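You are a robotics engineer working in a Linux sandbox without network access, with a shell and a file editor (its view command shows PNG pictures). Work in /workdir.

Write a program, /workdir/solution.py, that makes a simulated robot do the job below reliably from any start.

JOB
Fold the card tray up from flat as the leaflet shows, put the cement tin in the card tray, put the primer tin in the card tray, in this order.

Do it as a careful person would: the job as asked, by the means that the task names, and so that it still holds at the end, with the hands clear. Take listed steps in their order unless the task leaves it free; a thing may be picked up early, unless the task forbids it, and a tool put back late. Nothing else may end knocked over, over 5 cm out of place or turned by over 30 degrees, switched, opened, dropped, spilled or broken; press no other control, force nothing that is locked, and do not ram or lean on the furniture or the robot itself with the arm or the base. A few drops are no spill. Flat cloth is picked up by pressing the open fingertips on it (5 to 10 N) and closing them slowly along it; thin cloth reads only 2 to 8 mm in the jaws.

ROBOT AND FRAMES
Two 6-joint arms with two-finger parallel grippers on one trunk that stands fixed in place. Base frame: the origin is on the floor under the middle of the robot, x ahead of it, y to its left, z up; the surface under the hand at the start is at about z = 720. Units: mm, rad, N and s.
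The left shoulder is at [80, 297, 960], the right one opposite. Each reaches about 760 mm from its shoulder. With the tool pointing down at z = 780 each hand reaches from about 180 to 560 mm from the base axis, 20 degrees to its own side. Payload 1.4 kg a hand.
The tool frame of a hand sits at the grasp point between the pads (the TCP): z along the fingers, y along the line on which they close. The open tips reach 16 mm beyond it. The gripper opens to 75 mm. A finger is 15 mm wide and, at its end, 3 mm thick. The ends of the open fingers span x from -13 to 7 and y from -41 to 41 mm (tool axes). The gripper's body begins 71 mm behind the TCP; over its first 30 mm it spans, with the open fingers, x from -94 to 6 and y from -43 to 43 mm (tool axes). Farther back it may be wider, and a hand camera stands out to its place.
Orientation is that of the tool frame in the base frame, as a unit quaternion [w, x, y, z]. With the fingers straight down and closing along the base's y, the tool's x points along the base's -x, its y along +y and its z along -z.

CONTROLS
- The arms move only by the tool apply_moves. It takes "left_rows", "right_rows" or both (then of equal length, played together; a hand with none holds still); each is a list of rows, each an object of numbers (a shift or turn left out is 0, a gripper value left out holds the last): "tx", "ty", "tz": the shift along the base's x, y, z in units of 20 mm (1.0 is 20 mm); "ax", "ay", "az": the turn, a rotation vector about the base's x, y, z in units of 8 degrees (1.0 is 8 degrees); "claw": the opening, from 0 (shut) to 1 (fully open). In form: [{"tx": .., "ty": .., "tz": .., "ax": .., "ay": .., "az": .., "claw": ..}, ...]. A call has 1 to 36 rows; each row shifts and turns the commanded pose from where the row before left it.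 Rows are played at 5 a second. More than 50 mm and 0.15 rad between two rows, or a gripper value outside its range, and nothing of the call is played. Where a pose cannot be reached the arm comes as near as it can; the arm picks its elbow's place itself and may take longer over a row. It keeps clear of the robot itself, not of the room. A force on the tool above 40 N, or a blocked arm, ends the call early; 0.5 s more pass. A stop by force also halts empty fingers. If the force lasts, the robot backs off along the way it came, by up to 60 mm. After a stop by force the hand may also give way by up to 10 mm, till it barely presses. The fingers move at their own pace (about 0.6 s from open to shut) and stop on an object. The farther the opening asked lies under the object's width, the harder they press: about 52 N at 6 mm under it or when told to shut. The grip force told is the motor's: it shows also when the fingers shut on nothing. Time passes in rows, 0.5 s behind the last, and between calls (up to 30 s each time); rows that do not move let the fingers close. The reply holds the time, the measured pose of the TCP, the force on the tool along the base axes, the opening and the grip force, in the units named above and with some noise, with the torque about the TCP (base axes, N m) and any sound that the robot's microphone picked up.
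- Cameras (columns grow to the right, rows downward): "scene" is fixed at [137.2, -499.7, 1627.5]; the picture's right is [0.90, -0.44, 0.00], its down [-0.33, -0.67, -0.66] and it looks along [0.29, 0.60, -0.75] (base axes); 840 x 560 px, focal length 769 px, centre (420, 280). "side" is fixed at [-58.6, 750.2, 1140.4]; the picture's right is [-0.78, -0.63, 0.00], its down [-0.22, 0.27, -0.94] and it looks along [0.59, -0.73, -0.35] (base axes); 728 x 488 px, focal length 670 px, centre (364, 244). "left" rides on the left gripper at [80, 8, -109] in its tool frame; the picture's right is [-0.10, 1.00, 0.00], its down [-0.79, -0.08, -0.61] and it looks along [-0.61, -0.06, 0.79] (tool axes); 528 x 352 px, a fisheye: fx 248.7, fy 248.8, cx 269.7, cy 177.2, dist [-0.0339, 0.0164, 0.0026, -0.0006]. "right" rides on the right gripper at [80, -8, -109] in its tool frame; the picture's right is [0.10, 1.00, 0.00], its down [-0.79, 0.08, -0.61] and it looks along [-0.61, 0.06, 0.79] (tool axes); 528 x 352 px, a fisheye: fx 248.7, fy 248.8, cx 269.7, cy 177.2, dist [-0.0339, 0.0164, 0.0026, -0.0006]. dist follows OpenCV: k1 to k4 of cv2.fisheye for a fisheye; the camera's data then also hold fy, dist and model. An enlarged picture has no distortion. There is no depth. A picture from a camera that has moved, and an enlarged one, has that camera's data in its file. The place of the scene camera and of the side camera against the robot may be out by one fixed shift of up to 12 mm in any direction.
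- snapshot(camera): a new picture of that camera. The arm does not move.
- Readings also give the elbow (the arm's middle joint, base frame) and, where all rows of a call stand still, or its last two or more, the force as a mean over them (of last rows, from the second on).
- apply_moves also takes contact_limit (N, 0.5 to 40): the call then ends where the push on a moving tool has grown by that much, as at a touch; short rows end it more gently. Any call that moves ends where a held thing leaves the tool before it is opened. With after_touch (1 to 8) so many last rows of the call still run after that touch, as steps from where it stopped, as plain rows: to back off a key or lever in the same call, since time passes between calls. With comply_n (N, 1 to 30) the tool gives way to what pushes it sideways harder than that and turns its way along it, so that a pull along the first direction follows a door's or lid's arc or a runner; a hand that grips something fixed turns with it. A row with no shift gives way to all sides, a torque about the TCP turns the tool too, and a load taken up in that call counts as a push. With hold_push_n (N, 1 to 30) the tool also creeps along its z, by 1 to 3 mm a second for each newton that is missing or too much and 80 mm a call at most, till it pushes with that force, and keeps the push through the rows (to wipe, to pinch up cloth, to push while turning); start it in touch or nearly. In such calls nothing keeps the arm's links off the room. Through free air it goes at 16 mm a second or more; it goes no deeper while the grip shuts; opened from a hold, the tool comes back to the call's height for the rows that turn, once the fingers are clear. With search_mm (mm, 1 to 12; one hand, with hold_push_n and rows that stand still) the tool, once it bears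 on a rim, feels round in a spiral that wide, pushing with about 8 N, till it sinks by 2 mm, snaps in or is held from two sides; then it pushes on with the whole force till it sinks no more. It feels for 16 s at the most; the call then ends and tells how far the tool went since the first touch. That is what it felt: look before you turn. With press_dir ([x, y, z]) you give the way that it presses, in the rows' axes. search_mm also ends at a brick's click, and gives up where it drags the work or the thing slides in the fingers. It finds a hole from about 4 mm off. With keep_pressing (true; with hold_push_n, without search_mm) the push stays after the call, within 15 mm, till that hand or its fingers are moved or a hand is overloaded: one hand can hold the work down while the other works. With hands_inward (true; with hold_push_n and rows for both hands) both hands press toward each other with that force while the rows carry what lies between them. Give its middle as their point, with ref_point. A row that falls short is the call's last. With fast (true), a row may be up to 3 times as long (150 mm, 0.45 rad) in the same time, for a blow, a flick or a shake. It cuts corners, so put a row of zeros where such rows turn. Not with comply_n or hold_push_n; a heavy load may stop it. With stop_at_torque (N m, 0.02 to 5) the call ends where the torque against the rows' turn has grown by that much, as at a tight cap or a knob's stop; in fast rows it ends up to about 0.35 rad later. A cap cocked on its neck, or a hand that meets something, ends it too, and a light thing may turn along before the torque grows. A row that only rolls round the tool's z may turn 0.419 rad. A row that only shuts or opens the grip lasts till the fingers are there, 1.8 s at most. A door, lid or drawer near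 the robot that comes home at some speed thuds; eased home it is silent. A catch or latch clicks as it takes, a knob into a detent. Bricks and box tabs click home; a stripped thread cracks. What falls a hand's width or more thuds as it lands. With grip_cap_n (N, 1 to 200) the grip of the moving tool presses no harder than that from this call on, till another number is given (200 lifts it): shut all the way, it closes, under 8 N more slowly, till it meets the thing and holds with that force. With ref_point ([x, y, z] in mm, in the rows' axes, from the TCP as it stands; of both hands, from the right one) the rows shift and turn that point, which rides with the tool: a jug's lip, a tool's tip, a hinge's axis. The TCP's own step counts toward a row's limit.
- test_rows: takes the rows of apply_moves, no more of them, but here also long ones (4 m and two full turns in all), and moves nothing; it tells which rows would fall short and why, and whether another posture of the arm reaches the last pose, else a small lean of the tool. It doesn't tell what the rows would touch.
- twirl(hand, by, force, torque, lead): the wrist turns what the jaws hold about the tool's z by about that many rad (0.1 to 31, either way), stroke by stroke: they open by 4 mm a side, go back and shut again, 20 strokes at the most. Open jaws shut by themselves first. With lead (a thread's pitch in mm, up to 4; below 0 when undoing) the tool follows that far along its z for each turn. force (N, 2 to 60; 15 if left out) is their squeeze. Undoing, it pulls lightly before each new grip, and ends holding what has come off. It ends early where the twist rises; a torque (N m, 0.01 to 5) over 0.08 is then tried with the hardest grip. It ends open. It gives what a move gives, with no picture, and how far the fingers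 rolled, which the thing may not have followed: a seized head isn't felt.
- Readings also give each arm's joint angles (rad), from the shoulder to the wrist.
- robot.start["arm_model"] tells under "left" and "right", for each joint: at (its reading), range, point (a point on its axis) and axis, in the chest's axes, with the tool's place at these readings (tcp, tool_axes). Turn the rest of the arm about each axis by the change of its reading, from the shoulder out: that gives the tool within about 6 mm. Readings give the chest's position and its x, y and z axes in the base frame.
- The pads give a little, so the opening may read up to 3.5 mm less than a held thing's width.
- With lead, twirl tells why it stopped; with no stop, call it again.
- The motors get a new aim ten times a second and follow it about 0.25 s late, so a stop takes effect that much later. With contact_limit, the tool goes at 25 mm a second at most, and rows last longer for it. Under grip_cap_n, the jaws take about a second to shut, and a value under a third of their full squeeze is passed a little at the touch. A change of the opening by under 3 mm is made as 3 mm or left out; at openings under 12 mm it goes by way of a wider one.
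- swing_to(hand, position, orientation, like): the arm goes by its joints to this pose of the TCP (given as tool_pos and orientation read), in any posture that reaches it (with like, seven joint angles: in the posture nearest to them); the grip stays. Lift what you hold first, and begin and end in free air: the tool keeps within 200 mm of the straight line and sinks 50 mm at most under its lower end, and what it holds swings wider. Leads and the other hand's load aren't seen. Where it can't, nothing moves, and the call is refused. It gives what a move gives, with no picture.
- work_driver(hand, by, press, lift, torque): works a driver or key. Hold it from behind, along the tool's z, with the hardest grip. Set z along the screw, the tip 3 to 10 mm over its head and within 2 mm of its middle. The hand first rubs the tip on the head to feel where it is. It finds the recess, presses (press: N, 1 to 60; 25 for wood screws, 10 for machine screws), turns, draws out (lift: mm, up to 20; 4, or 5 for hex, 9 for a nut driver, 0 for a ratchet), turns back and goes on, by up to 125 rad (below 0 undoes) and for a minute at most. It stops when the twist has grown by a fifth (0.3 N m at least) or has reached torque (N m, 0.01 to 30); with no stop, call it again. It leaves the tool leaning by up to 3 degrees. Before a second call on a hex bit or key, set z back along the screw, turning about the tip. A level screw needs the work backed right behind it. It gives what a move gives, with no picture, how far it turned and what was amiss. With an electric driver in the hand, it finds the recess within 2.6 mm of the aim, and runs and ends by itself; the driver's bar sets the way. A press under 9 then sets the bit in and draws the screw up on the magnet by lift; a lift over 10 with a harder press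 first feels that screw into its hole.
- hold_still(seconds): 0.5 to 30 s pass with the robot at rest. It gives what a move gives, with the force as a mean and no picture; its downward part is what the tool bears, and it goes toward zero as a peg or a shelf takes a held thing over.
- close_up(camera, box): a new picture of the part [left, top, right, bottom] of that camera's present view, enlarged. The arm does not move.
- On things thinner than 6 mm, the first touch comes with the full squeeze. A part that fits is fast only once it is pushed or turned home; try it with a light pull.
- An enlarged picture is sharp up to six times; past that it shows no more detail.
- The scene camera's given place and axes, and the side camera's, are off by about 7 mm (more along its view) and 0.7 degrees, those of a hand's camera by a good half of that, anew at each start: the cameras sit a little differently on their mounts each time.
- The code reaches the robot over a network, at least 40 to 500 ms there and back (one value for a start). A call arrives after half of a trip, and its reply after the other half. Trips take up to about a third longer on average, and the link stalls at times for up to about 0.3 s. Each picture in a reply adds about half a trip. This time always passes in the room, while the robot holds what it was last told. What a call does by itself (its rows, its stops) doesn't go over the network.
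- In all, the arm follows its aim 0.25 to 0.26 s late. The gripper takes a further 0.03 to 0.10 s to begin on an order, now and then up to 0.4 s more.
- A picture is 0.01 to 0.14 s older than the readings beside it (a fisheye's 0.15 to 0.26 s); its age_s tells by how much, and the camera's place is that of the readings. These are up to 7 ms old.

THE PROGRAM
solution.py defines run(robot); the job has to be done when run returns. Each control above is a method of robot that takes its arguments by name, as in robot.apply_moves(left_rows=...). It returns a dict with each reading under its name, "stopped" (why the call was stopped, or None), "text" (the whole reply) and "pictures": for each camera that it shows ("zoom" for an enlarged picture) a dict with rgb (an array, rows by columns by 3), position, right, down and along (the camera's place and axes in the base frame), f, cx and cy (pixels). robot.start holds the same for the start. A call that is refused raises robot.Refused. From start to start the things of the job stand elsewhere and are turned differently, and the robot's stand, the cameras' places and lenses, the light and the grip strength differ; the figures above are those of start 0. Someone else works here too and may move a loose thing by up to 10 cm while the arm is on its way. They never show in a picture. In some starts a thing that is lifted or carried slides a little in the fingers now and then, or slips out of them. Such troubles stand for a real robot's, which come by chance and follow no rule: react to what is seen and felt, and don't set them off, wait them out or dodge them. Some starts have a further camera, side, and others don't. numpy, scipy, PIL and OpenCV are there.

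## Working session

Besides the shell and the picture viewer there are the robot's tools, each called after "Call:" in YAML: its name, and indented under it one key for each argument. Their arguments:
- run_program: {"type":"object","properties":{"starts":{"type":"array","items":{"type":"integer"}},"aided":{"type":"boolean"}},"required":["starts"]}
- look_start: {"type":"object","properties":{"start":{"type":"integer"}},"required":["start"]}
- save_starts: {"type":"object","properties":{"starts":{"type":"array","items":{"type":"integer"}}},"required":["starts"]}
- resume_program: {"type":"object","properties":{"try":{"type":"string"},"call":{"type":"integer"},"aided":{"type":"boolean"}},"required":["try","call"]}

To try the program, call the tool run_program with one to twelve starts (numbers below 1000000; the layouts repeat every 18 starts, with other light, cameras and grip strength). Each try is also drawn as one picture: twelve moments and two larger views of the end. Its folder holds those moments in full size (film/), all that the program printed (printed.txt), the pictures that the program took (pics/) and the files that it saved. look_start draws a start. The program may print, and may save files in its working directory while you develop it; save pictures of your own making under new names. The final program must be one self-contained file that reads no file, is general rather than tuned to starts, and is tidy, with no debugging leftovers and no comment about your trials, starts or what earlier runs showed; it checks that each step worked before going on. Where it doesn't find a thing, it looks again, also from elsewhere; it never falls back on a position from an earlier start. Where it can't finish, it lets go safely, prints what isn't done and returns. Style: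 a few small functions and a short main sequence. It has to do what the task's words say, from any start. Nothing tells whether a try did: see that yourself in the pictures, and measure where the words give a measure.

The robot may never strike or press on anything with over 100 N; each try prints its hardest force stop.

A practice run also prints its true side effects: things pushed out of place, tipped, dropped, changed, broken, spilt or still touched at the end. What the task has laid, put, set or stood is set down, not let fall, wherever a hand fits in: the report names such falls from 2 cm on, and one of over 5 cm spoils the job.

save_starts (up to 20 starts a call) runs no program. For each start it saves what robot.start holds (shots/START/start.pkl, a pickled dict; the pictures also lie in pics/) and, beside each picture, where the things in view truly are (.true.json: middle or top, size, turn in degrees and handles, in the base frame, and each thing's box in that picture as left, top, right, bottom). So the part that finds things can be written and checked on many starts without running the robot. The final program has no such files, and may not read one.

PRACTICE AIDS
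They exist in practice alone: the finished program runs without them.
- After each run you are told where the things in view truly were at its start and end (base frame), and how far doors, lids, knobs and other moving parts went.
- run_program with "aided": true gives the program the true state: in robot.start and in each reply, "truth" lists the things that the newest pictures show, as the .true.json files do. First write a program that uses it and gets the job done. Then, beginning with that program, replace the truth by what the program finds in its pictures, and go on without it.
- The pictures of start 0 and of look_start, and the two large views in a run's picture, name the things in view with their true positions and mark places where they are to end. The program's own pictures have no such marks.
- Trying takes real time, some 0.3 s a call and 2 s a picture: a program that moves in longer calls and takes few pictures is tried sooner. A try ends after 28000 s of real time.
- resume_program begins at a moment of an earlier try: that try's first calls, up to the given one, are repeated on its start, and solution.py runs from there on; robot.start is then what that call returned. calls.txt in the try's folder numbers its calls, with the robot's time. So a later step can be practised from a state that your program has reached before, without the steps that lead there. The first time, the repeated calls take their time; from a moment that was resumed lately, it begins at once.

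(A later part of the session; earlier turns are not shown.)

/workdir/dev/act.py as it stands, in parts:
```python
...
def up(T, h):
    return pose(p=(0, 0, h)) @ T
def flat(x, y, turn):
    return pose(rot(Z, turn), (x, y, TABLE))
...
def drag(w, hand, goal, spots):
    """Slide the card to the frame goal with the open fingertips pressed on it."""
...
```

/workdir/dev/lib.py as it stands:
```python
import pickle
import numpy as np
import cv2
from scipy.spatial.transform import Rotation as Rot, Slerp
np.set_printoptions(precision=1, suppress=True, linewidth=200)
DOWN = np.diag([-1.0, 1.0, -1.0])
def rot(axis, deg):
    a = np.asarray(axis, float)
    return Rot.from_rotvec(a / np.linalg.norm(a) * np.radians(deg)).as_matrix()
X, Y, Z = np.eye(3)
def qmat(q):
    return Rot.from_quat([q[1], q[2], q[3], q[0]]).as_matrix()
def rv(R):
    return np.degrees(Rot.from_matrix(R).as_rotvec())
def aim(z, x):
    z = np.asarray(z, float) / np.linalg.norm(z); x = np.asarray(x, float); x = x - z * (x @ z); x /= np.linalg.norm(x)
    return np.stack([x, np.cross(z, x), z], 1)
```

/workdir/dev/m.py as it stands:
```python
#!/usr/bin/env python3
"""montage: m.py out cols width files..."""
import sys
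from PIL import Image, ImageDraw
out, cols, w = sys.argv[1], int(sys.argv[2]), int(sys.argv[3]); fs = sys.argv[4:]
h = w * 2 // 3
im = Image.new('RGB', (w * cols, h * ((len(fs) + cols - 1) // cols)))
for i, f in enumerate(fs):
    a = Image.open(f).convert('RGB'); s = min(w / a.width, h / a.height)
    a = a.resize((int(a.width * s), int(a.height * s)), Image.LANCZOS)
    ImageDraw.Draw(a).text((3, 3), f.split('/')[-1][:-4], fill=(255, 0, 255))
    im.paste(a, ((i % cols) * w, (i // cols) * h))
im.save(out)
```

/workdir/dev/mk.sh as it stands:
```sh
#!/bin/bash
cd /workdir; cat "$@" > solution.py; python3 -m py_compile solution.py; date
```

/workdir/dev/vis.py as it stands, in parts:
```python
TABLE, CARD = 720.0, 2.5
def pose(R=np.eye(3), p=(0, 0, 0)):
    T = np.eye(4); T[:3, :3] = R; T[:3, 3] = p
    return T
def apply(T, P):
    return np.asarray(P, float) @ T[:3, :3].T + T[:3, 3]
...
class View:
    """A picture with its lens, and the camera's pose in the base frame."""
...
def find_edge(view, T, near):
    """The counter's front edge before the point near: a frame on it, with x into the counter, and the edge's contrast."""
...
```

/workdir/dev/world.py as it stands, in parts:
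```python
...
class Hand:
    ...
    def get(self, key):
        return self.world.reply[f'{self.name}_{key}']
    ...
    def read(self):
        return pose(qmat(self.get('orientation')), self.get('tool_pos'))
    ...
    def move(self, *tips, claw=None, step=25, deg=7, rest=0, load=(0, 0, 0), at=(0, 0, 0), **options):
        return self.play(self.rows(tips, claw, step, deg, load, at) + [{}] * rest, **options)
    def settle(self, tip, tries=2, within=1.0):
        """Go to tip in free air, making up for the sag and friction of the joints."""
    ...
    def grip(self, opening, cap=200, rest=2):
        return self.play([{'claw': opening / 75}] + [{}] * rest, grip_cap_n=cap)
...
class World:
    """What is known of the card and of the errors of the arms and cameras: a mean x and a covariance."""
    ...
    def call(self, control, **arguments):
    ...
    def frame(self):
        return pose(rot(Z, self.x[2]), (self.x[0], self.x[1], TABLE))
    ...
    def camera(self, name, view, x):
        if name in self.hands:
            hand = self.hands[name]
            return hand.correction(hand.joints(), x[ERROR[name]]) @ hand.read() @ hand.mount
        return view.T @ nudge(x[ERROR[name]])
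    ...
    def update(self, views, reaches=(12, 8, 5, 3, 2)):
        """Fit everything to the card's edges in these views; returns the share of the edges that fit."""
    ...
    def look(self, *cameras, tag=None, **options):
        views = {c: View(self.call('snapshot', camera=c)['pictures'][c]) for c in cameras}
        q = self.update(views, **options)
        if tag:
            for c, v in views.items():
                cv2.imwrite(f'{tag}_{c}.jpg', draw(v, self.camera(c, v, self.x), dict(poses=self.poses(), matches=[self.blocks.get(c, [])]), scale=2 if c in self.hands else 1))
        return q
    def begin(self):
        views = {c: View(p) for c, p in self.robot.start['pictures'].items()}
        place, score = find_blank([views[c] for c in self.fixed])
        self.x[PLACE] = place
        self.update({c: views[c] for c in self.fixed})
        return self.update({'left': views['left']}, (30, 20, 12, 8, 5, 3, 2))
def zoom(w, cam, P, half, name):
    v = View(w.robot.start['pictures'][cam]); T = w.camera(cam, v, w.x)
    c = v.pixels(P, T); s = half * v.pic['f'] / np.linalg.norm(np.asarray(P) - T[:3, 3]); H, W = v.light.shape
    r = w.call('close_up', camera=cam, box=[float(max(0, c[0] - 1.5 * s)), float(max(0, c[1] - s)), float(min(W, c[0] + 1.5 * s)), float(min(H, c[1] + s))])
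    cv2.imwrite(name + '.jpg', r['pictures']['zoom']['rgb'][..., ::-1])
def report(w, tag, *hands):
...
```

Call:
run_program:
  starts: [17]
  aided: true

```text
start 17: the program ran to its end; ended at 49 s after 41 calls; force stops 1, the hardest at 44 N; side effects: none; picture: runs/018_start17/film.png
truly, at the start (base frame, mm): card tray middle [421.0, 262.0, 721.0], turned -91.0 degrees; cement tin middle [475.0, -132.0, 764.0], turned 69.0 degrees; card tray inside top [425.0, 262.0, 723.0], turned -91.0 degrees; primer tin middle [382.0, -96.0, 764.0], turned 69.0 degrees; blue t-shirt middle [463.0, -406.0, 765.0], its own corners (two of the hem, then the upper outer ends) [[563.0, -450.0, 722.0], [530.0, -431.0, 721.0], [560.0, -366.0, 750.0], [560.0, -381.0, 724.0]], the middle of its top edge [405.0, -384.0, 798.0], 12% lying open; card tray front wall middle [345.0, 263.0, 721.0], turned to -0.0 degrees (shut 90.0, open 0.0); card tray right front ear middle [345.0, 136.0, 721.0], turned to 0.0 degrees (shut 90.0, open 0.0); card tray right outer wall middle [419.0, 129.0, 721.0], turned to 0.0 degrees (shut 90.0, open 0.0); card tray right wall top middle [418.0, 102.0, 721.0], turned to -0.0 degrees (shut 90.0, open 0.0); card tray left front ear middle [349.0, 390.0, 721.0], turned to 0.0 degrees (shut 90.0, open 0.0); card tray right inner wall middle [418.0, 75.0, 721.0], turned to -0.0 degrees (shut 90.0, open 0.0); card tray back wall middle [497.0, 260.0, 721.0], turned to -0.0 degrees (shut 90.0, open 0.0); card tray right back ear middle [493.0, 133.0, 721.0], turned to 0.0 degrees (shut 90.0, open 0.0); card tray left outer wall middle [423.0, 394.0, 721.0], turned to 0.0 degrees (shut 90.0, open 0.0); card tray left wall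 top middle [424.0, 421.0, 721.0], turned to -0.0 degrees (shut 90.0, open 0.0); card tray left back ear middle [497.0, 387.0, 721.0], turned to 0.0 degrees (shut 90.0, open 0.0)
truly, at the end (base frame, mm): card tray middle [331.0, 249.0, 721.0], turned -91.0 degrees; cement tin middle [475.0, -132.0, 764.0], turned 69.0 degrees; card tray inside top [335.0, 249.0, 723.0], turned -91.0 degrees; primer tin middle [382.0, -96.0, 764.0], turned 69.0 degrees; card tray right front ear middle [256.0, 123.0, 722.0], turned to 0.0 degrees (shut 90.0, open 0.0); card tray front wall middle [256.0, 250.0, 722.0], turned to 0.4 degrees (shut 90.0, open 0.0); card tray right outer wall middle [330.0, 116.0, 722.0], turned to 0.0 degrees (shut 90.0, open 0.0); card tray right wall top middle [329.0, 89.0, 722.0], turned to -0.0 degrees (shut 90.0, open 0.0); card tray right inner wall middle [329.0, 62.0, 722.0], turned to -0.0 degrees (shut 90.0, open 0.0); card tray right back ear middle [404.0, 121.0, 722.0], turned to 0.0 degrees (shut 90.0, open 0.0); card tray back wall middle [407.0, 248.0, 722.0], turned to 0.1 degrees (shut 90.0, open 0.0); blue t-shirt middle [463.0, -406.0, 765.0], its own corners (two of the hem, then the upper outer ends) [[563.0, -450.0, 722.0], [530.0, -431.0, 721.0], [560.0, -366.0, 750.0], [560.0, -381.0, 724.0]], the middle of its top edge [405.0, -384.0, 798.0], 12% lying open; card tray left front ear middle [259.0, 377.0, 722.0], turned to 0.0 degrees (shut 90.0, open 0.0); card tray left outer wall middle [333.0, 381.0, 722.0], turned to 0.1 degrees (shut 90.0, open 0.0); card tray left back ear middle [407.0, 375.0, 722.0], turned to 0.0 degrees (shut 90.0, open 0.0); card tray left wall top middle [334.0, 409.0, 722.0], turned to 0.0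 degrees (shut 90.0, open 0.0)
truly, parts that move: card tray front wall turns from 90 (shut) to 0 (open) degrees: -0 at the start, -0 to 12.7 on the way, 0.4 at the end; card tray right front ear turns from 90 (shut) to 0 (open) degrees: 0 at the start, 0 to 0 on the way, 0 at the end; card tray right outer wall turns from 90 (shut) to 0 (open) degrees: 0 at the start, 0 to 0.1 on the way, 0 at the end; card tray right wall top turns from 90 (shut) to 0 (open) degrees: -0 at the start, -0 to -0 on the way, -0 at the end; card tray left front ear turns from 90 (shut) to 0 (open) degrees: 0 at the start, 0 to 0 on the way, 0 at the end; card tray right inner wall turns from 90 (shut) to 0 (open) degrees: -0 at the start, -0 to -0 on the way, -0 at the end; card tray back wall turns from 90 (shut) to 0 (open) degrees: -0 at the start, -0 to 0.1 on the way, 0.1 at the end; card tray right back ear turns from 90 (shut) to 0 (open) degrees: 0 at the start, 0 to 0 on the way, 0 at the end
edge [253.1 267.5 720. ] 0.43281335 [428.1 266.8  89. ]
dragged [333.6 250.5  90.1] goal [301.2 244.1]
[336.4 250.8  88.3]
  NOTE left hand out of reach, approached as far as the arm can: row 5 (row 5: the arm would meet the robot's body; short by 7.0 mm and 0.035 rad)
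c [330.0, 248.0, 721.0] -91.0 t0  | l [-68.8  69.6 -11.7] z[ -0. -20. -54.] F[-2.  0.  9.] o72.3
s -15.528989374836115
  NOTE left hand out of reach, approached as far as the arm can: row 1 (row 1: the arm would meet the robot's body; short by 16.0 mm and 0.07 rad)
1.9
d [329.0, 248.0, 721.0] -91.0 t0  | l [-69.5  66.4 -10.2] z[ -0. -21. -53.] F[-1. -0.  8.] o63.4
  STOP stopped in row 8 (left hand): the force on the tool passed its limit at 44 N (the readings are from after the stop); the commanded pose is now the mea
e12 [337.0, 251.0, 721.0] -90.0 t0  | l [-61.7  65.   -4.9] z[  4. -13. -56.] F[-2.  2.  3.] o65.8
0.7
e2 [336.0, 251.0, 721.0] -90.0 t0 fw=4 | l [-63.9  66.8  -0.3] z[  1.  -2. -57.] F[ 0.  2. 16.] o57.7
3.4
e-8 [336.0, 251.0, 721.0] -90.0 t0 fw=12 | l [-64.2  65.5   5. ] z[  1.   8. -57.] F[-2.  1. 22.] o55.1
9.1
e-20 [336.0, 251.0, 721.0] -90.0 t0  | l [-65.8  60.    9.8] z[  1.  20. -54.] F[ 1.  1. 20.] o46.3
0.1
f35 [334.0, 250.0, 721.0] -90.0 t0  | l [-68.1  59.8   8.7] z[  0.  20. -54.] F[1. 1. 5.] o34.1
f22 [333.0, 249.0, 722.0] -91.0 t0  | l [-68.6  57.1   6.8] z[ -0.  20. -54.] F[1. 0. 6.] o22.4
f10 [331.0, 249.0, 722.0] -91.0 t0  | l [-69.5  55.3   4.8] z[ -0.  20. -54.] F[-2.  2.  8.] o9.9
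f0 [330.0, 249.0, 722.0] -91.0 t0  | l [-71.2  54.    2.3] z[ -1.  21. -53.] F[0. 0. 4.] o0.0
g [331.0, 249.0, 721.0] -91.0 t0  | l [-72.4  57.5  68.1] z[ -2.   3. -57.] F[ 1.  0. -0.] o40.0
```

```bash
cd /workdir; cat > dev/e11.py <<'EOF'
def run(robot):
    w = World(robot); L = w.hands['left']
    L.move(pose(aim(-Z, -X), (300, 400, 880)), pose(aim(-Z, -Y), (300, 500, 830)), rest=2)
    f = open('scan.txt', 'w')
    for y in (430, 470, 510, 550):
      for lean in (0, 20):
        line = ''
        for th in (30, 40, 50, 55, 60):
            t = np.radians(th); R = aim((np.sin(t), 0, -np.cos(t)), -Y) @ rot(Y, lean)
            for x in range(200, 306, 15):
                T = pose(R, np.array([x, y, 728]) - R[:, 2] * 16)
                a = L.read(); d = np.r_[(T[:3, 3] - a[:3, 3]) / 20, rv(R @ a[:3, :3].T) / 8]
                r = robot.test_rows(left_rows=[dict(zip(('tx', 'ty', 'tz', 'ax', 'ay', 'az'), d.tolist()), claw=1)])['text']
                if 'every row' in r: break
            line += f' {th}:{x}'
        print(y, lean, line, file=f)
EOF
dev/mk.sh dev/lib.py dev/kin.py dev/vis.py dev/world.py dev/act.py dev/e11.py
```

```text
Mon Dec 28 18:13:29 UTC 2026
```

Call:
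run_program:
  starts: [0]
  aided: true

```text
start 0: the program ran to its end; ended at 45 s after 195 calls; force stops 0; side effects: none; picture: runs/019_start0/film.png
truly, at the start (base frame, mm): card tray middle [538.0, 239.0, 721.0], turned -98.0 degrees; cement tin middle [449.0, -167.0, 764.0], turned 1.0 degrees; card tray inside top [542.0, 238.0, 723.0], turned -98.0 degrees; primer tin middle [446.0, -67.0, 764.0], turned 1.0 degrees; card tray front wall middle [463.0, 249.0, 721.0], turned to -0.0 degrees (shut 90.0, open 0.0); card tray right front ear middle [447.0, 123.0, 721.0], turned to 0.0 degrees (shut 90.0, open 0.0); blue t-shirt middle [564.0, -406.0, 765.0], its own corners (two of the hem, then the upper outer ends) [[663.0, -450.0, 722.0], [630.0, -431.0, 721.0], [660.0, -366.0, 750.0], [661.0, -381.0, 724.0]], the middle of its top edge [505.0, -384.0, 798.0], 12% lying open; card tray left front ear middle [483.0, 375.0, 721.0], turned to 0.0 degrees (shut 90.0, open 0.0); card tray right outer wall middle [519.0, 107.0, 721.0], turned to 0.0 degrees (shut 90.0, open 0.0); card tray right wall top middle [515.0, 80.0, 721.0], turned to -0.0 degrees (shut 90.0, open 0.0); card tray left outer wall middle [557.0, 370.0, 721.0], turned to 0.0 degrees (shut 90.0, open 0.0); card tray right inner wall middle [511.0, 54.0, 721.0], turned to -0.0 degrees (shut 90.0, open 0.0); card tray back wall middle [613.0, 228.0, 721.0], turned to -0.0 degrees (shut 90.0, open 0.0); card tray left wall top middle [561.0, 397.0, 721.0], turned to -0.0 degrees (shut 90.0, open 0.0); card tray right back ear middle [593.0, 102.0, 721.0], turned to 0.0 degrees (shut 90.0, open 0.0); card tray left inner wall middle [565.0, 423.0, 721.0], turned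 to -0.0 degrees (shut 90.0, open 0.0)
truly, at the end (base frame, mm): card tray middle [538.0, 239.0, 721.0], turned -98.0 degrees; cement tin middle [449.0, -167.0, 764.0], turned 1.0 degrees; card tray inside top [542.0, 238.0, 723.0], turned -98.0 degrees; primer tin middle [446.0, -67.0, 764.0], turned 1.0 degrees; card tray left front ear middle [483.0, 375.0, 721.0], turned to 0.0 degrees (shut 90.0, open 0.0); blue t-shirt middle [564.0, -406.0, 765.0], its own corners (two of the hem, then the upper outer ends) [[663.0, -450.0, 722.0], [630.0, -431.0, 721.0], [660.0, -366.0, 750.0], [661.0, -381.0, 724.0]], the middle of its top edge [505.0, -384.0, 798.0], 12% lying open; card tray left inner wall middle [565.0, 423.0, 721.0], turned to -0.0 degrees (shut 90.0, open 0.0); card tray left wall top middle [561.0, 397.0, 721.0], turned to -0.0 degrees (shut 90.0, open 0.0); card tray left outer wall middle [557.0, 370.0, 721.0], turned to 0.0 degrees (shut 90.0, open 0.0); card tray front wall middle [463.0, 249.0, 721.0], turned to -0.0 degrees (shut 90.0, open 0.0); card tray left back ear middle [629.0, 354.0, 721.0], turned to 0.0 degrees (shut 90.0, open 0.0); tin board middle [447.0, -117.0, 724.0], turned 1.0 degrees; card tray right front ear middle [447.0, 123.0, 721.0], turned to 0.0 degrees (shut 90.0, open 0.0); card tray back wall middle [613.0, 228.0, 721.0], turned to -0.0 degrees (shut 90.0, open 0.0)
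truly, parts that move: card tray front wall turns from 90 (shut) to 0 (open) degrees: -0 at the start, -0 to -0 on the way, -0 at the end; card tray right front ear turns from 90 (shut) to 0 (open) degrees: 0 at the start, 0 to 0 on the way, 0 at the end; card tray left front ear turns from 90 (shut) to 0 (open) degrees: 0 at the start, 0 to 0 on the way, 0 at the end; card tray right outer wall turns from 90 (shut) to 0 (open) degrees: 0 at the start, 0 to 0 on the way, 0 at the end; card tray right wall top turns from 90 (shut) to 0 (open) degrees: -0 at the start, -0 to -0 on the way, -0 at the end; card tray left outer wall turns from 90 (shut) to 0 (open) degrees: 0 at the start, 0 to 0 on the way, 0 at the end; card tray right inner wall turns from 90 (shut) to 0 (open) degrees: -0 at the start, -0 to -0 on the way, -0 at the end; card tray back wall turns from 90 (shut) to 0 (open) degrees: -0 at the start, -0 to -0 on the way, -0 at the end
```

```bash
cd /workdir; cat runs/019*/scan.txt
```

```text
430 0  30:260 40:275 50:305 55:305 60:305
430 20  30:275 40:290 50:305 55:305 60:305
470 0  30:260 40:275 50:305 55:305 60:305
470 20  30:275 40:290 50:305 55:305 60:305
510 0  30:260 40:275 50:305 55:305 60:305
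510 20  30:200 40:200 50:200 55:200 60:200
550 0  30:200 40:200 50:200 55:200 60:200
550 20  30:200 40:200 50:200 55:200 60:200
```

```bash
cd /workdir
cat > dev/e12.py <<'EOF'
def on_wall(w, phi, a, u, lean, side=-1):
    d = np.array([0, np.cos(np.radians(phi)), np.sin(np.radians(phi))])
    return w.frame() @ pose(aim(-d, side * X) @ rot(Y, lean), np.array([u, 51.5, CARD / 2]) + a * d)
def run(robot):
    w = World(robot); w.begin(); L = w.hands['left']
    W = ('wall', 1)
    def see(tag):
        zoom(w, 'side', apply(w.frame(), (70, 60, 20)), 110, tag); report(w, tag, L)
    L.move(pose(DOWN, (290, 260, 900)), rest=2)
    v = View(w.call('snapshot', camera='left')['pictures']['left']); w.update({'left': v})
    E, sc = find_edge(v, w.camera('left', v, w.x), w.x[:2]); print('edge', E[:3, 3], sc, w.x[:3])
    goal = flat(E[0, 3] + 60, 480, 90)
    for _ in range(4):
        drag(w, L, goal, [pose(aim(-Z, Y), (0, v, 0)) for v in (0, 30, 60)]); print(w.x[:3])
        if abs(w.x[0] - goal[0, 3]) < 4 and abs(w.x[2] - 90) < 2: break
    L.move(up(on_wall(w, 90, 100, 70, 10), 0), on_wall(w, 60, 90, 70, 10), on_wall(w, 38, 70, 70, 10), rest=2); w.look('left', tag='b')
    L.move(on_wall(w, 38, 25, 70, 10), step=12); L.settle(on_wall(w, 38, 12, 70, 10)); see('c')
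    L.move(on_wall(w, 38, 12, 70, 10), claw=40, rest=2, grip_cap_n=25); see('d')
    L.grip(0, cap=25, rest=5); see('e')
    for phi in (60, 80, 100, 110, 120, 130):
        L.move(on_wall(w, phi - 10, 14, 70, 10), on_wall(w, phi, 14, 70, 10), deg=5, rest=1); see('f%d' % phi)
        if phi >= 80:
            L.move(on_wall(w, phi - 15, 16, 70, 10), claw=40, rest=2); see('r%d' % phi)
            L.grip(0, cap=25, rest=5)
    L.move(on_wall(w, 100, 16, 70, 10), claw=40, rest=2); L.move(on_wall(w, 90, 90, 70, 10)); see('g')
    w.call('hold_still', seconds=20); see('h')
EOF
dev/mk.sh dev/lib.py dev/kin.py dev/vis.py dev/world.py dev/act.py dev/e12.py
```

```text
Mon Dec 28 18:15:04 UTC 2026
```

Call:
run_program:
  starts: [17]
  aided: true

```text
start 17: the program ran to its end; ended at 103 s after 56 calls; force stops 0; side effects: none; picture: runs/020_start17/film.png
truly, at the start (base frame, mm): card tray middle [421.0, 262.0, 721.0], turned -91.0 degrees; cement tin middle [475.0, -132.0, 764.0], turned 69.0 degrees; card tray inside top [425.0, 262.0, 723.0], turned -91.0 degrees; primer tin middle [382.0, -96.0, 764.0], turned 69.0 degrees; blue t-shirt middle [463.0, -406.0, 765.0], its own corners (two of the hem, then the upper outer ends) [[563.0, -450.0, 722.0], [530.0, -431.0, 721.0], [560.0, -366.0, 750.0], [560.0, -381.0, 724.0]], the middle of its top edge [405.0, -384.0, 798.0], 12% lying open; card tray front wall middle [345.0, 263.0, 721.0], turned to -0.0 degrees (shut 90.0, open 0.0); card tray right front ear middle [345.0, 136.0, 721.0], turned to 0.0 degrees (shut 90.0, open 0.0); card tray right outer wall middle [419.0, 129.0, 721.0], turned to 0.0 degrees (shut 90.0, open 0.0); card tray right wall top middle [418.0, 102.0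, 721.0], turned to -0.0 degrees (shut 90.0, open 0.0); card tray left front ear middle [349.0, 390.0, 721.0], turned to 0.0 degrees (shut 90.0, open 0.0); card tray right inner wall middle [418.0, 75.0, 721.0], turned to -0.0 degrees (shut 90.0, open 0.0); card tray back wall middle [497.0, 260.0, 721.0], turned to -0.0 degrees (shut 90.0, open 0.0); card tray right back ear middle [493.0, 133.0, 721.0], turned to 0.0 degrees (shut 90.0, open 0.0); card tray left outer wall middle [423.0, 394.0, 721.0], turned to 0.0 degrees (shut 90.0, open 0.0); card tray left wall top middle [424.0, 421.0, 721.0], turned to -0.0 degrees (shut 90.0, open 0.0); card tray left back ear middle [497.0, 387.0, 721.0], turned to 0.0 degrees (shut 90.0, open 0.0)
truly, at the end (base frame, mm): card tray middle [391.0, 452.0, 721.0], turned -96.0 degrees; cement tin middle [475.0, -132.0, 764.0], turned 69.0 degrees; card tray inside top [395.0, 452.0, 723.0], turned -96.0 degrees; primer tin middle [382.0, -96.0, 764.0], turned 69.0 degrees; card tray left front ear middle [332.0, 586.0, 731.0], turned to 0.0 degrees (shut 90.0, open 0.0); card tray front wall middle [318.0, 460.0, 731.0], turned to 23.5 degrees (shut 90.0, open 0.0); card tray left outer wall middle [405.0, 584.0, 722.0], turned to 0.0 degrees (shut 90.0, open 0.0); blue t-shirt middle [463.0, -406.0, 765.0], its own corners (two of the hem, then the upper outer ends) [[563.0, -450.0, 722.0], [530.0, -431.0, 721.0], [560.0, -366.0, 750.0], [560.0, -381.0, 724.0]], the middle of its top edge [405.0, -384.0, 798.0], 12% lying open; card tray left wall top middle [408.0, 611.0, 722.0], turned to 0.1 degrees (shut 90.0, open 0.0); card tray left inner wall middle [410.0, 637.0, 722.0], turned to 0.0 degrees (shut 90.0, open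 0.0); card tray right front ear middle [306.0, 333.0, 731.0], turned to 0.0 degrees (shut 90.0, open 0.0); card tray left back ear middle [478.0, 570.0, 722.0], turned to 0.9 degrees (shut 90.0, open 0.0); card tray back wall middle [466.0, 444.0, 722.0], turned to 0.8 degrees (shut 90.0, open 0.0); card tray right outer wall middle [377.0, 320.0, 722.0], turned to 0.0 degrees (shut 90.0, open 0.0); card tray right wall top middle [374.0, 293.0, 722.0], turned to 0.1 degrees (shut 90.0, open 0.0); card tray right inner wall middle [371.0, 267.0, 722.0], turned to 0.1 degrees (shut 90.0, open 0.0)
truly, parts that move: card tray front wall turns from 90 (shut) to 0 (open) degrees: -0 at the start, -0 to 62.4 on the way, 23.5 at the end; card tray right front ear turns from 90 (shut) to 0 (open) degrees: 0 at the start, 0 to 0.1 on the way, 0 at the end; card tray right outer wall turns from 90 (shut) to 0 (open) degrees: 0 at the start, -0.1 to 0.2 on the way, 0 at the end; card tray right wall top turns from 90 (shut) to 0 (open) degrees: -0 at the start, -0 to 0.1 on the way, 0.1 at the end; card tray left front ear turns from 90 (shut) to 0 (open) degrees: 0 at the start, 0 to 0 on the way, 0 at the end; card tray right inner wall turns from 90 (shut) to 0 (open) degrees: -0 at the start, -0 to 0.1 on the way, 0.1 at the end; card tray back wall turns from 90 (shut) to 0 (open) degrees: -0 at the start, -0 to 2.3 on the way, 0.8 at the end; card tray right back ear turns from 90 (shut) to 0 (open) degrees: 0 at the start, 0 to 0.4 on the way, 0.3 at the end
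edge [253.4 266.1 720. ] 0.43733194 [428.4 266.8  89. ]
dragged [316.5 482.4  90.1] goal [273.2 554.6]
[315.9 467.7  91.8]
c [310.0, 457.0, 722.0] -88.0 t0  | l [69.7 61.1  8.8] z[-10. -44. -35.] F[ 0.  0. -2.] o74.9
d [318.0, 456.0, 725.0] -89.0 t2  | l [71.4 59.8 10.2] z[-10. -45. -35.] F[-2.  0. -0.] o40.0
e [334.0, 454.0, 726.0] -90.0 t3 bw=2 fw=19 lbe=1 low=1 | l [70.3 55.5 16.9] z[-10. -46. -33.] F[-1.  0.  1.] o5.7
f60 [334.0, 455.0, 725.0] -90.0 t2 bw=1 fw=41 lbe=1 low=1 | l [69.9 49.7 23.9] z[-10. -32. -47.] F[-1. -1.  1.] o5.7
f80 [334.0, 455.0, 725.0] -90.0 t2 bw=1 fw=62 lbe=1 low=2 | l [70.1 41.8 28.8] z[-10. -14. -55.] F[-1. -2.  7.] o5.5
r80 [344.0, 457.0, 721.0] -93.0 t0 bw=1 fw=28 lbe=1 | l [69.9 57.5 18.3] z[-10. -24. -51.] F[ 0. -3.  2.] o39.5
  STOP stopped in row 8 (left hand): the held thing left the tool; the commanded pose is now the measured one
f100 [360.0, 464.0, 722.0] -89.0 t0 bw=1 fw=25 lbe=1 | l [70.1 50.9 19. ] z[-10.   2. -56.] F[ 0. -0. -0.] o0.0
r100 [374.0, 461.0, 721.0] -92.0 t0 bw=0 fw=24 lbe=0 | l [69.2 53.6 15.6] z[-10.  -4. -56.] F[-0. -1.  0.] o40.0
f110 [374.0, 461.0, 721.0] -92.0 t0 bw=0 fw=24 lbe=0 | l [71.4 47.  16.6] z[-10.  19. -53.] F[-2. -1.  1.] o0.0
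r110 [381.0, 458.0, 722.0] -93.0 t0 bw=0 fw=24 lbe=0 | l [68.9 50.4 14.7] z[-10.   6. -56.] F[ 1.  1. -1.] o40.0
f120 [381.0, 458.0, 722.0] -93.0 t0 bw=0 fw=24 lbe=0 | l [70.3 44.6 14.1] z[-10.  28. -49.] F[-1. -1.  1.] o0.0
r120 [387.0, 455.0, 721.0] -94.0 t0 bw=0 fw=23 lbe=0 | l [67.5 48.3 13.3] z[-10.  15. -54.] F[ 0.  1. -1.] o40.0
f130 [387.0, 455.0, 721.0] -94.0 t0 bw=0 fw=23 lbe=0 | l [70.9 42.3 12.4] z[-10.  36. -43.] F[-2.  0.  0.] o0.0
r130 [391.0, 452.0, 721.0] -96.0 t0 bw=0 fw=23 lbe=0 | l [69.2 46.  12.6] z[-10.  24. -51.] F[1. 1. 0.] o40.0
g [391.0, 452.0, 721.0] -96.0 t0 bw=0 fw=23 lbe=0 | l [70.  51.2 89.7] z[-10.   0. -56.] F[-1. -4. -0.] o40.0
h [391.0, 452.0, 721.0] -96.0 t0 bw=0 fw=23 lbe=0 | l [70.3 51.7 90.5] z[-10.   0. -56.] F[ 0. -1.  0.] o40.0
```

```bash
cd /workdir; cd runs/020*; python3 ../../dev/m.py /tmp/a.png 3 600 b_left.jpg c.jpg d.jpg e.jpg f60.jpg f80.jpg r80.jpg f100.jpg g.jpg; cat log.txt | cut -c1-170 | sed -n 9,22p
```

```text
11 l 3 [  9.3 -24.6  -3.8  -5.2  -2.4   0.3] [] {} -> [279.5 555.7 722.9] [  1.   1. -57.] F [ 2.  1. 11.] o 74.9 0.0 
12 l 6 [ 4.5 11.6 86.   2.5 -0.1 -0.1] [] {} -> [276.3 555.7 787.2] [  1.   1. -57.] F [ 1. -0. -0.] o 74.9 0.0 
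14 l 25 [-77.9 -20.9 -32.7  -5.8 -43.2  92.4] [] {} -> [207.2 531.3 761.5] [ 45.  -8. -35.] F [ 0.  0. -1.] o 74.9 0.0 
16 l 4 [ 34.7   3.  -28.3   0.6   0.1   0.2] [] {} -> [243.3 536.5 735.1] [ 45.  -8. -35.] F [-2. -2.  3.] o 74.9 0.0 
17 l 2 [10.2  0.5 -8.2  0.   0.   0. ] [] {} -> [252.8 535.8 725.9] [ 45.  -9. -35.] F [-1. -0.  0.] o 74.9 0.1 
18 l 2 [ 1.1  0.1  2.7  0.  -0.2  0.2] [] {} -> [254.1 534.6 726.3] [ 45.  -8. -35.] F [-0.  0. -1.] o 74.9 0.1 
19 l 2 [-0.2  1.3  2.3 -0.  -0.1 -0.3] [] {} -> [253.9 535.6 728.8] [ 45.  -8. -35.] F [ 0.  0. -2.] o 74.9 0.1 
21 l 3 [-0. -0. -0.  0.  0.  0.] [40] {'grip_c': 25} -> [255.1 537.3 730.2] [ 45.  -8. -35.] F [-2.  0. -0.] o 40.0 0.1 
23 l 6 [0 0 0 0 0 0] [0] {'grip_c': 25} -> [259.4 536.3 736.9] [ 46.  -9. -33.] F [-1.  0.  1.] o 5.7 21.4 
25 l 7 [ 6.4 -0.1  8.7 -0.9 22.2 -0.5] [] {} -> [265.2 536.2 743.9] [ 32.  -9. -47.] F [-1. -1.  1.] o 5.7 20.6 
27 l 7 [ 9.   0.4  3.8 -0.7 20.2 -0.4] [] {} -> [273.1 536.6 748.8] [ 14. -10. -55.] F [-1. -2.  7.] o 5.5 20.9 
29 l 5 [ -7.7  -0.4  -0.8   0.5 -15.1   0.3] [40] {} -> [257.4 535.9 738.3] [ 24.  -9. -51.] F [ 0. -3.  2.] o 39.5 0.1 
31 l 6 [0 0 0 0 0 0] [0] {'grip_c': 25} -> [260.  535.7 740.5] [ 25.  -9. -51.] F [-1.  0.  2.] o 4.2 27.3 
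32 l 10 [17.5  1.3  1.4 -1.3 35.2 -0.7] [] {} -> [264.1 536.3 739. ] [ -2. -10. -56.] F [ 0. -0. -0.] o 0.0 45.2 stopped in row 8 (left hand): the held thing left the too
```

View /tmp/a.png

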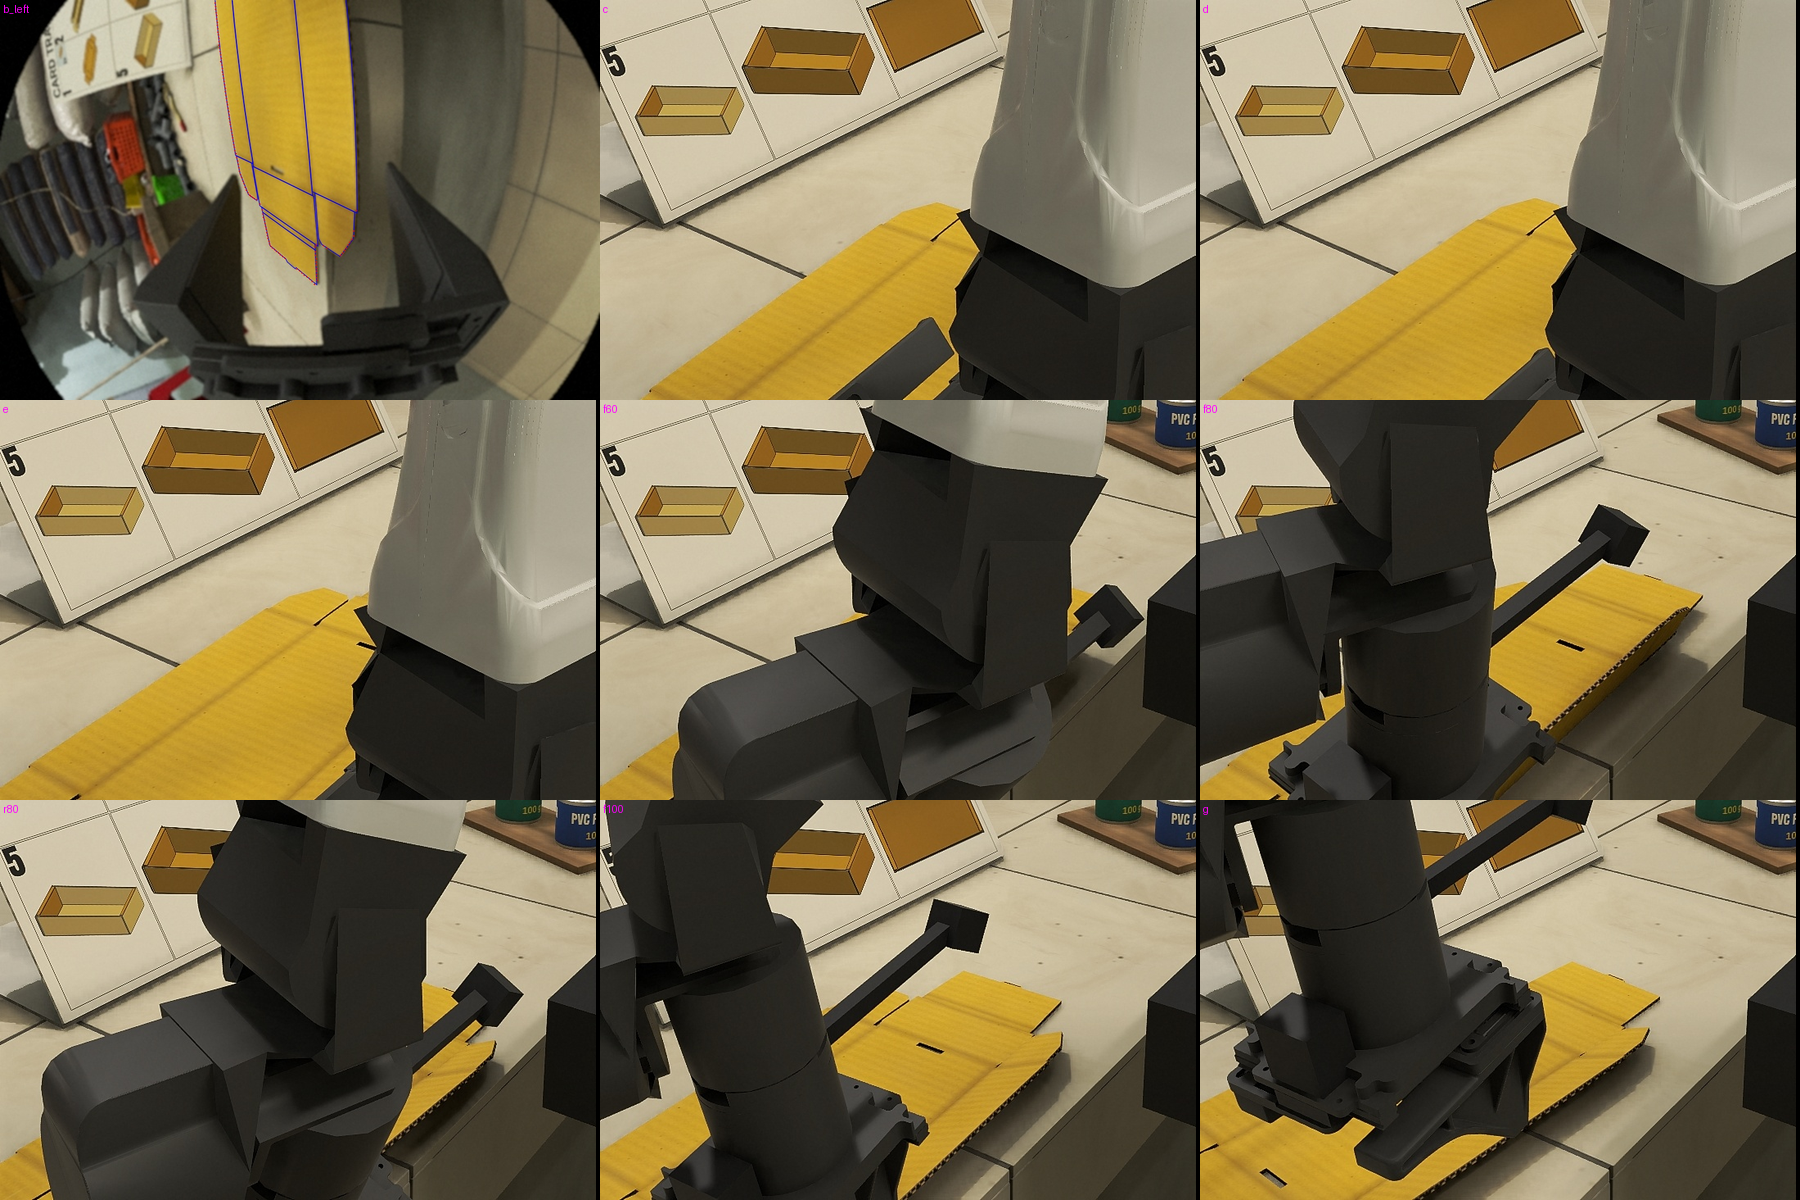

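```bash
cd /workdir; cat > dev/e13.py <<'EOF'
def on_wall(w, phi, a, u, lean, side=-1, off=0):
    d = np.array([0, np.cos(np.radians(phi)), np.sin(np.radians(phi))])
    return w.frame() @ pose(aim(-d, side * X) @ rot(Y, lean), np.array([u, 51.5, CARD / 2]) + a * d + off * np.cross(X, d))
def run(robot):
    w = World(robot); w.begin(); L = w.hands['left']
    W = ('wall', 1)
    def see(tag):
        w.call('snapshot', camera='left'); report(w, tag, L)
    L.move(pose(DOWN, (290, 260, 900)), rest=2)
    v = View(w.call('snapshot', camera='left')['pictures']['left']); w.update({'left': v})
    E, sc = find_edge(v, w.camera('left', v, w.x), w.x[:2]); print('edge', E[:3, 3], sc, w.x[:3])
    goal = flat(E[0, 3] + 60, 480, 90)
    for _ in range(4):
        drag(w, L, goal, [pose(aim(-Z, Y), (0, v, 0)) for v in (0, 30, 60)]); print(w.x[:3])
        if abs(w.x[0] - goal[0, 3]) < 4 and abs(w.x[2] - 90) < 2: break
    G = lambda phi, a, off=0: on_wall(w, phi, a, 70, 10, off=off)
    L.move(G(90, 100), G(60, 90), G(38, 70, -15), claw=50, rest=2); w.look('left', tag='b')
    L.move(G(38, 15, -17), step=12); L.settle(G(38, 3, -18)); see('c')
    L.move(G(38, 0, -14), claw=32, rest=1, grip_cap_n=40, load=(0, 0, -2)); see('d')
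    L.move(G(38, 0, -8), claw=20, rest=1, load=(0, 0, -2)); see('d')
    L.move(G(38, 2, 0), claw=0, rest=4, load=(0, 0, -2)); see('e')
    last = 38
    for phi, wait in ((90, 0), (90, 20), (110, 0), (130, 0), (145, 0), (145, 20)):
        L.move(*[G(p, 8) for p in np.linspace(last, phi, 5)[1:]], deg=6, rest=1, load=(0, 0, -2))
        if wait: w.call('hold_still', seconds=wait)
        see('f%d' % phi); last = phi * 0.5
        L.move(*[G(p, 8) for p in np.linspace(phi, last, 5)[1:]], deg=6, rest=1, load=(0, 0, -2))
        L.grip(28, cap=40); see('r%d' % phi)
        L.move(G(last, 4), claw=0, rest=4)
    L.move(G(80, 8)); L.grip(50); L.move(G(80, 90)); see('g')
    w.call('hold_still', seconds=30); see('h')
EOF
dev/mk.sh dev/lib.py dev/kin.py dev/vis.py dev/world.py dev/act.py dev/e13.py
```

```text
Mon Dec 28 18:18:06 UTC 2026
```

Call:
run_program:
  starts: [17]
  aided: true

```text
start 17: the program crashed; ended at 96 s after 51 calls; force stops 0; side effects: sales tray front is still touched; picture: runs/021_start17/film.png
truly, at the start (base frame, mm): card tray middle [421.0, 262.0, 721.0], turned -91.0 degrees; cement tin middle [475.0, -132.0, 764.0], turned 69.0 degrees; card tray inside top [425.0, 262.0, 723.0], turned -91.0 degrees; primer tin middle [382.0, -96.0, 764.0], turned 69.0 degrees; blue t-shirt middle [463.0, -406.0, 765.0], its own corners (two of the hem, then the upper outer ends) [[563.0, -450.0, 722.0], [530.0, -431.0, 721.0], [560.0, -366.0, 750.0], [560.0, -381.0, 724.0]], the middle of its top edge [405.0, -384.0, 798.0], 12% lying open; card tray front wall middle [345.0, 263.0, 721.0], turned to -0.0 degrees (shut 90.0, open 0.0); card tray right front ear middle [345.0, 136.0, 721.0], turned to 0.0 degrees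 (shut 90.0, open 0.0); card tray right outer wall middle [419.0, 129.0, 721.0], turned to 0.0 degrees (shut 90.0, open 0.0); card tray right wall top middle [418.0, 102.0, 721.0], turned to -0.0 degrees (shut 90.0, open 0.0); card tray left front ear middle [349.0, 390.0, 721.0], turned to 0.0 degrees (shut 90.0, open 0.0); card tray right inner wall middle [418.0, 75.0, 721.0], turned to -0.0 degrees (shut 90.0, open 0.0); card tray back wall middle [497.0, 260.0, 721.0], turned to -0.0 degrees (shut 90.0, open 0.0); card tray right back ear middle [493.0, 133.0, 721.0], turned to 0.0 degrees (shut 90.0, open 0.0); card tray left outer wall middle [423.0, 394.0, 721.0], turned to 0.0 degrees (shut 90.0, open 0.0); card tray left wall top middle [424.0, 421.0, 721.0], turned to -0.0 degrees (shut 90.0, open 0.0); card tray left back ear middle [497.0, 387.0, 721.0], turned to 0.0 degrees (shut 90.0, open 0.0)
truly, at the end (base frame, mm): card tray middle [310.0, 464.0, 722.0], turned -88.0 degrees; cement tin middle [475.0, -132.0, 764.0], turned 69.0 degrees; card tray inside top [314.0, 465.0, 723.0], turned -88.0 degrees; primer tin middle [382.0, -96.0, 764.0], turned 69.0 degrees; card tray left front ear middle [244.0, 589.0, 742.0], turned to 0.0 degrees (shut 90.0, open 0.0); card tray front wall middle [248.0, 462.0, 743.0], turned to 64.4 degrees (shut 90.0, open 0.0); card tray left outer wall middle [305.0, 597.0, 722.0], turned to 0.5 degrees (shut 90.0, open 0.0); card tray left wall top middle [304.0, 624.0, 722.0], turned to 0.2 degrees (shut 90.0, open 0.0); card tray left inner wall middle [303.0, 651.0, 722.0], turned to 0.2 degrees (shut 90.0, open 0.0); card tray left back ear middle [380.0, 594.0, 722.0], turned to 1.1 degrees (shut 90.0, open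 0.0); card tray back wall middle [386.0, 467.0, 722.0], turned to 0.9 degrees (shut 90.0, open 0.0); blue t-shirt middle [463.0, -406.0, 765.0], its own corners (two of the hem, then the upper outer ends) [[563.0, -450.0, 722.0], [530.0, -431.0, 721.0], [560.0, -366.0, 750.0], [560.0, -381.0, 724.0]], the middle of its top edge [405.0, -384.0, 798.0], 12% lying open; card tray right front ear middle [254.0, 335.0, 742.0], turned to 0.1 degrees (shut 90.0, open 0.0); card tray right outer wall middle [315.0, 332.0, 722.0], turned to 0.0 degrees (shut 90.0, open 0.0); card tray right wall top middle [316.0, 305.0, 722.0], turned to 0.0 degrees (shut 90.0, open 0.0); card tray right back ear middle [389.0, 340.0, 722.0], turned to 0.0 degrees (shut 90.0, open 0.0)
truly, parts that move: card tray front wall turns from 90 (shut) to 0 (open) degrees: -0 at the start, -0 to 127.2 on the way, 64.4 at the end; card tray right front ear turns from 90 (shut) to 0 (open) degrees: 0 at the start, 0 to 0.1 on the way, 0.1 at the end; card tray right outer wall turns from 90 (shut) to 0 (open) degrees: 0 at the start, -0.1 to 0.1 on the way, 0 at the end; card tray right wall top turns from 90 (shut) to 0 (open) degrees: -0 at the start, -0 to -0 on the way, 0 at the end; card tray left front ear turns from 90 (shut) to 0 (open) degrees: 0 at the start, 0 to 0 on the way, 0 at the end; card tray right inner wall turns from 90 (shut) to 0 (open) degrees: -0 at the start, -0 to -0 on the way, -0 at the end; card tray back wall turns from 90 (shut) to 0 (open) degrees: -0 at the start, -0 to 5.6 on the way, 0.9 at the end; card tray right back ear turns from 90 (shut) to 0 (open) degrees: 0 at the start, 0 to 0.1 on the way, 0 at the end
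edge [253.4 266.1 720. ] 0.43733194 [428.4 266.8  89. ]
dragged [317.  481.8  89.8] goal [273.2 554.6]
[316.  468.8  91.8]
c [310.0, 459.0, 722.0] -88.0 t0  | l [ 68.3  65.1 -12.5] z[-10. -44. -35.] F[-0.  0. -1.] o49.9
d [311.0, 458.0, 722.0] -88.0 t0  | l [68.3 60.5 -9.4] z[-10. -45. -34.] F[-1. -0.  1.] o32.2
d [312.0, 459.0, 721.0] -88.0 t0 fw=11 | l [68.9 57.1 -5.4] z[-10. -45. -34.] F[-2.  1.  2.] o20.5
e [302.0, 459.0, 722.0] -88.0 t0 fw=36 | l [68.5 61.3  2.2] z[-10. -44. -35.] F[-6. -1.  5.] o2.6
f90 [313.0, 461.0, 727.0] -88.0 t6 bw=5 fw=80 | l [69.6 47.9 12.6] z[-10.  -2. -56.] F[-2. -0.  3.] o2.3
r90 [305.0, 460.0, 722.0] -88.0 t0 bw=1 fw=41 | l [70.1 52.1 12.7] z[-10. -41. -38.] F[2. 1. 2.] o28.1
f90 [313.0, 460.0, 724.0] -88.0 t1 bw=1 fw=86 lbe=1 low=1 | l [67.8 48.9 11.1] z[-10.  -1. -56.] F[-1. -1.  1.] o2.3
r90 [310.0, 461.0, 721.0] -89.0 t0 bw=1 fw=45 lbe=1 low=1 | l [71.2 52.2 12.4] z[-10. -41. -39.] F[-0.  1.  4.] o28.1
f110 [315.0, 462.0, 724.0] -88.0 t1 bw=1 fw=106 lbe=1 low=1 | l [68.1 44.8 11.3] z[-10.  18. -54.] F[-2. -2.  3.] o2.3
r110 [312.0, 462.0, 722.0] -89.0 t0 bw=1 fw=54 lbe=1 low=1 | l [69.3 56.1  6.9] z[ -9. -32. -47.] F[ 0. -0.  0.] o28.3
f130 [314.0, 465.0, 722.0] -87.0 t0 bw=0 fw=127 lbe=1 | l [68.8 44.   8.7] z[-10.  35. -44.] F[-2. -1.  2.] o2.3
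r130 [310.0, 464.0, 721.0] -88.0 t0 bw=0 fw=64 lbe=1 | l [69.1 56.5  6.6] z[-10. -23. -51.] F[0. 1. 0.] o28.1
Traceback (most recent call last):
  File "solution.py", line 513, in run
    L.move(*[G(p, 8) for p in np.linspace(last, phi, 5)[1:]], deg=6, rest=1, load=(0, 0, -2))
    ~~~~~~^^^^^^^^^^^^^^^^^^^^^^^^^^^^^^^^^^^^^^^^^^^^^^^^^^^^^^^^^^^^^^^^^^^^^^^^^^^^^^^^^^^
  File "solution.py", line 329, in move
    return self.play(self.rows(tips, claw, step, deg, load, at) + [{}] * rest, **options)
                     ~~~~~~~~~^^^^^^^^^^^^^^^^^^^^^^^^^^^^^^^^^
  File "solution.py", line 316, in rows
    raise Trouble(f'the {self.name} hand cannot reach {tip[:3, 3].round()}')
<run_path>.Trouble: the left hand cannot reach [269. 538. 726.]
```

```bash
cd /workdir; python3 - <<'EOF'
s=open('dev/e13.py').read()
a=s.index("    last = 38")
s=s[:a]+'''    L.move(*[G(p, 8) for p in np.linspace(38, 135, 9)[1:]], deg=6, rest=1, load=(0, 0, -2)); see('f')
    for p in (120, 110, 100):
        L.move(G(p, 8), deg=6, rest=1, load=(0, 0, -2)); see('b%d' % p); print(L.get('wrist_torque'))
    L.move(G(100, 14), claw=30, rest=2); see('o30')
    L.move(G(90, 16), claw=75, rest=2); see('o75')
    L.move(G(90, 90)); see('g')
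    w.call('hold_still', seconds=30); see('h')
    w.call('hold_still', seconds=30); see('h')
'''
open('dev/e13.py','w').write(s)
EOF
dev/mk.sh dev/lib.py dev/kin.py dev/vis.py dev/world.py dev/act.py dev/e13.py
```

```text
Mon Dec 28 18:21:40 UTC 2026
```

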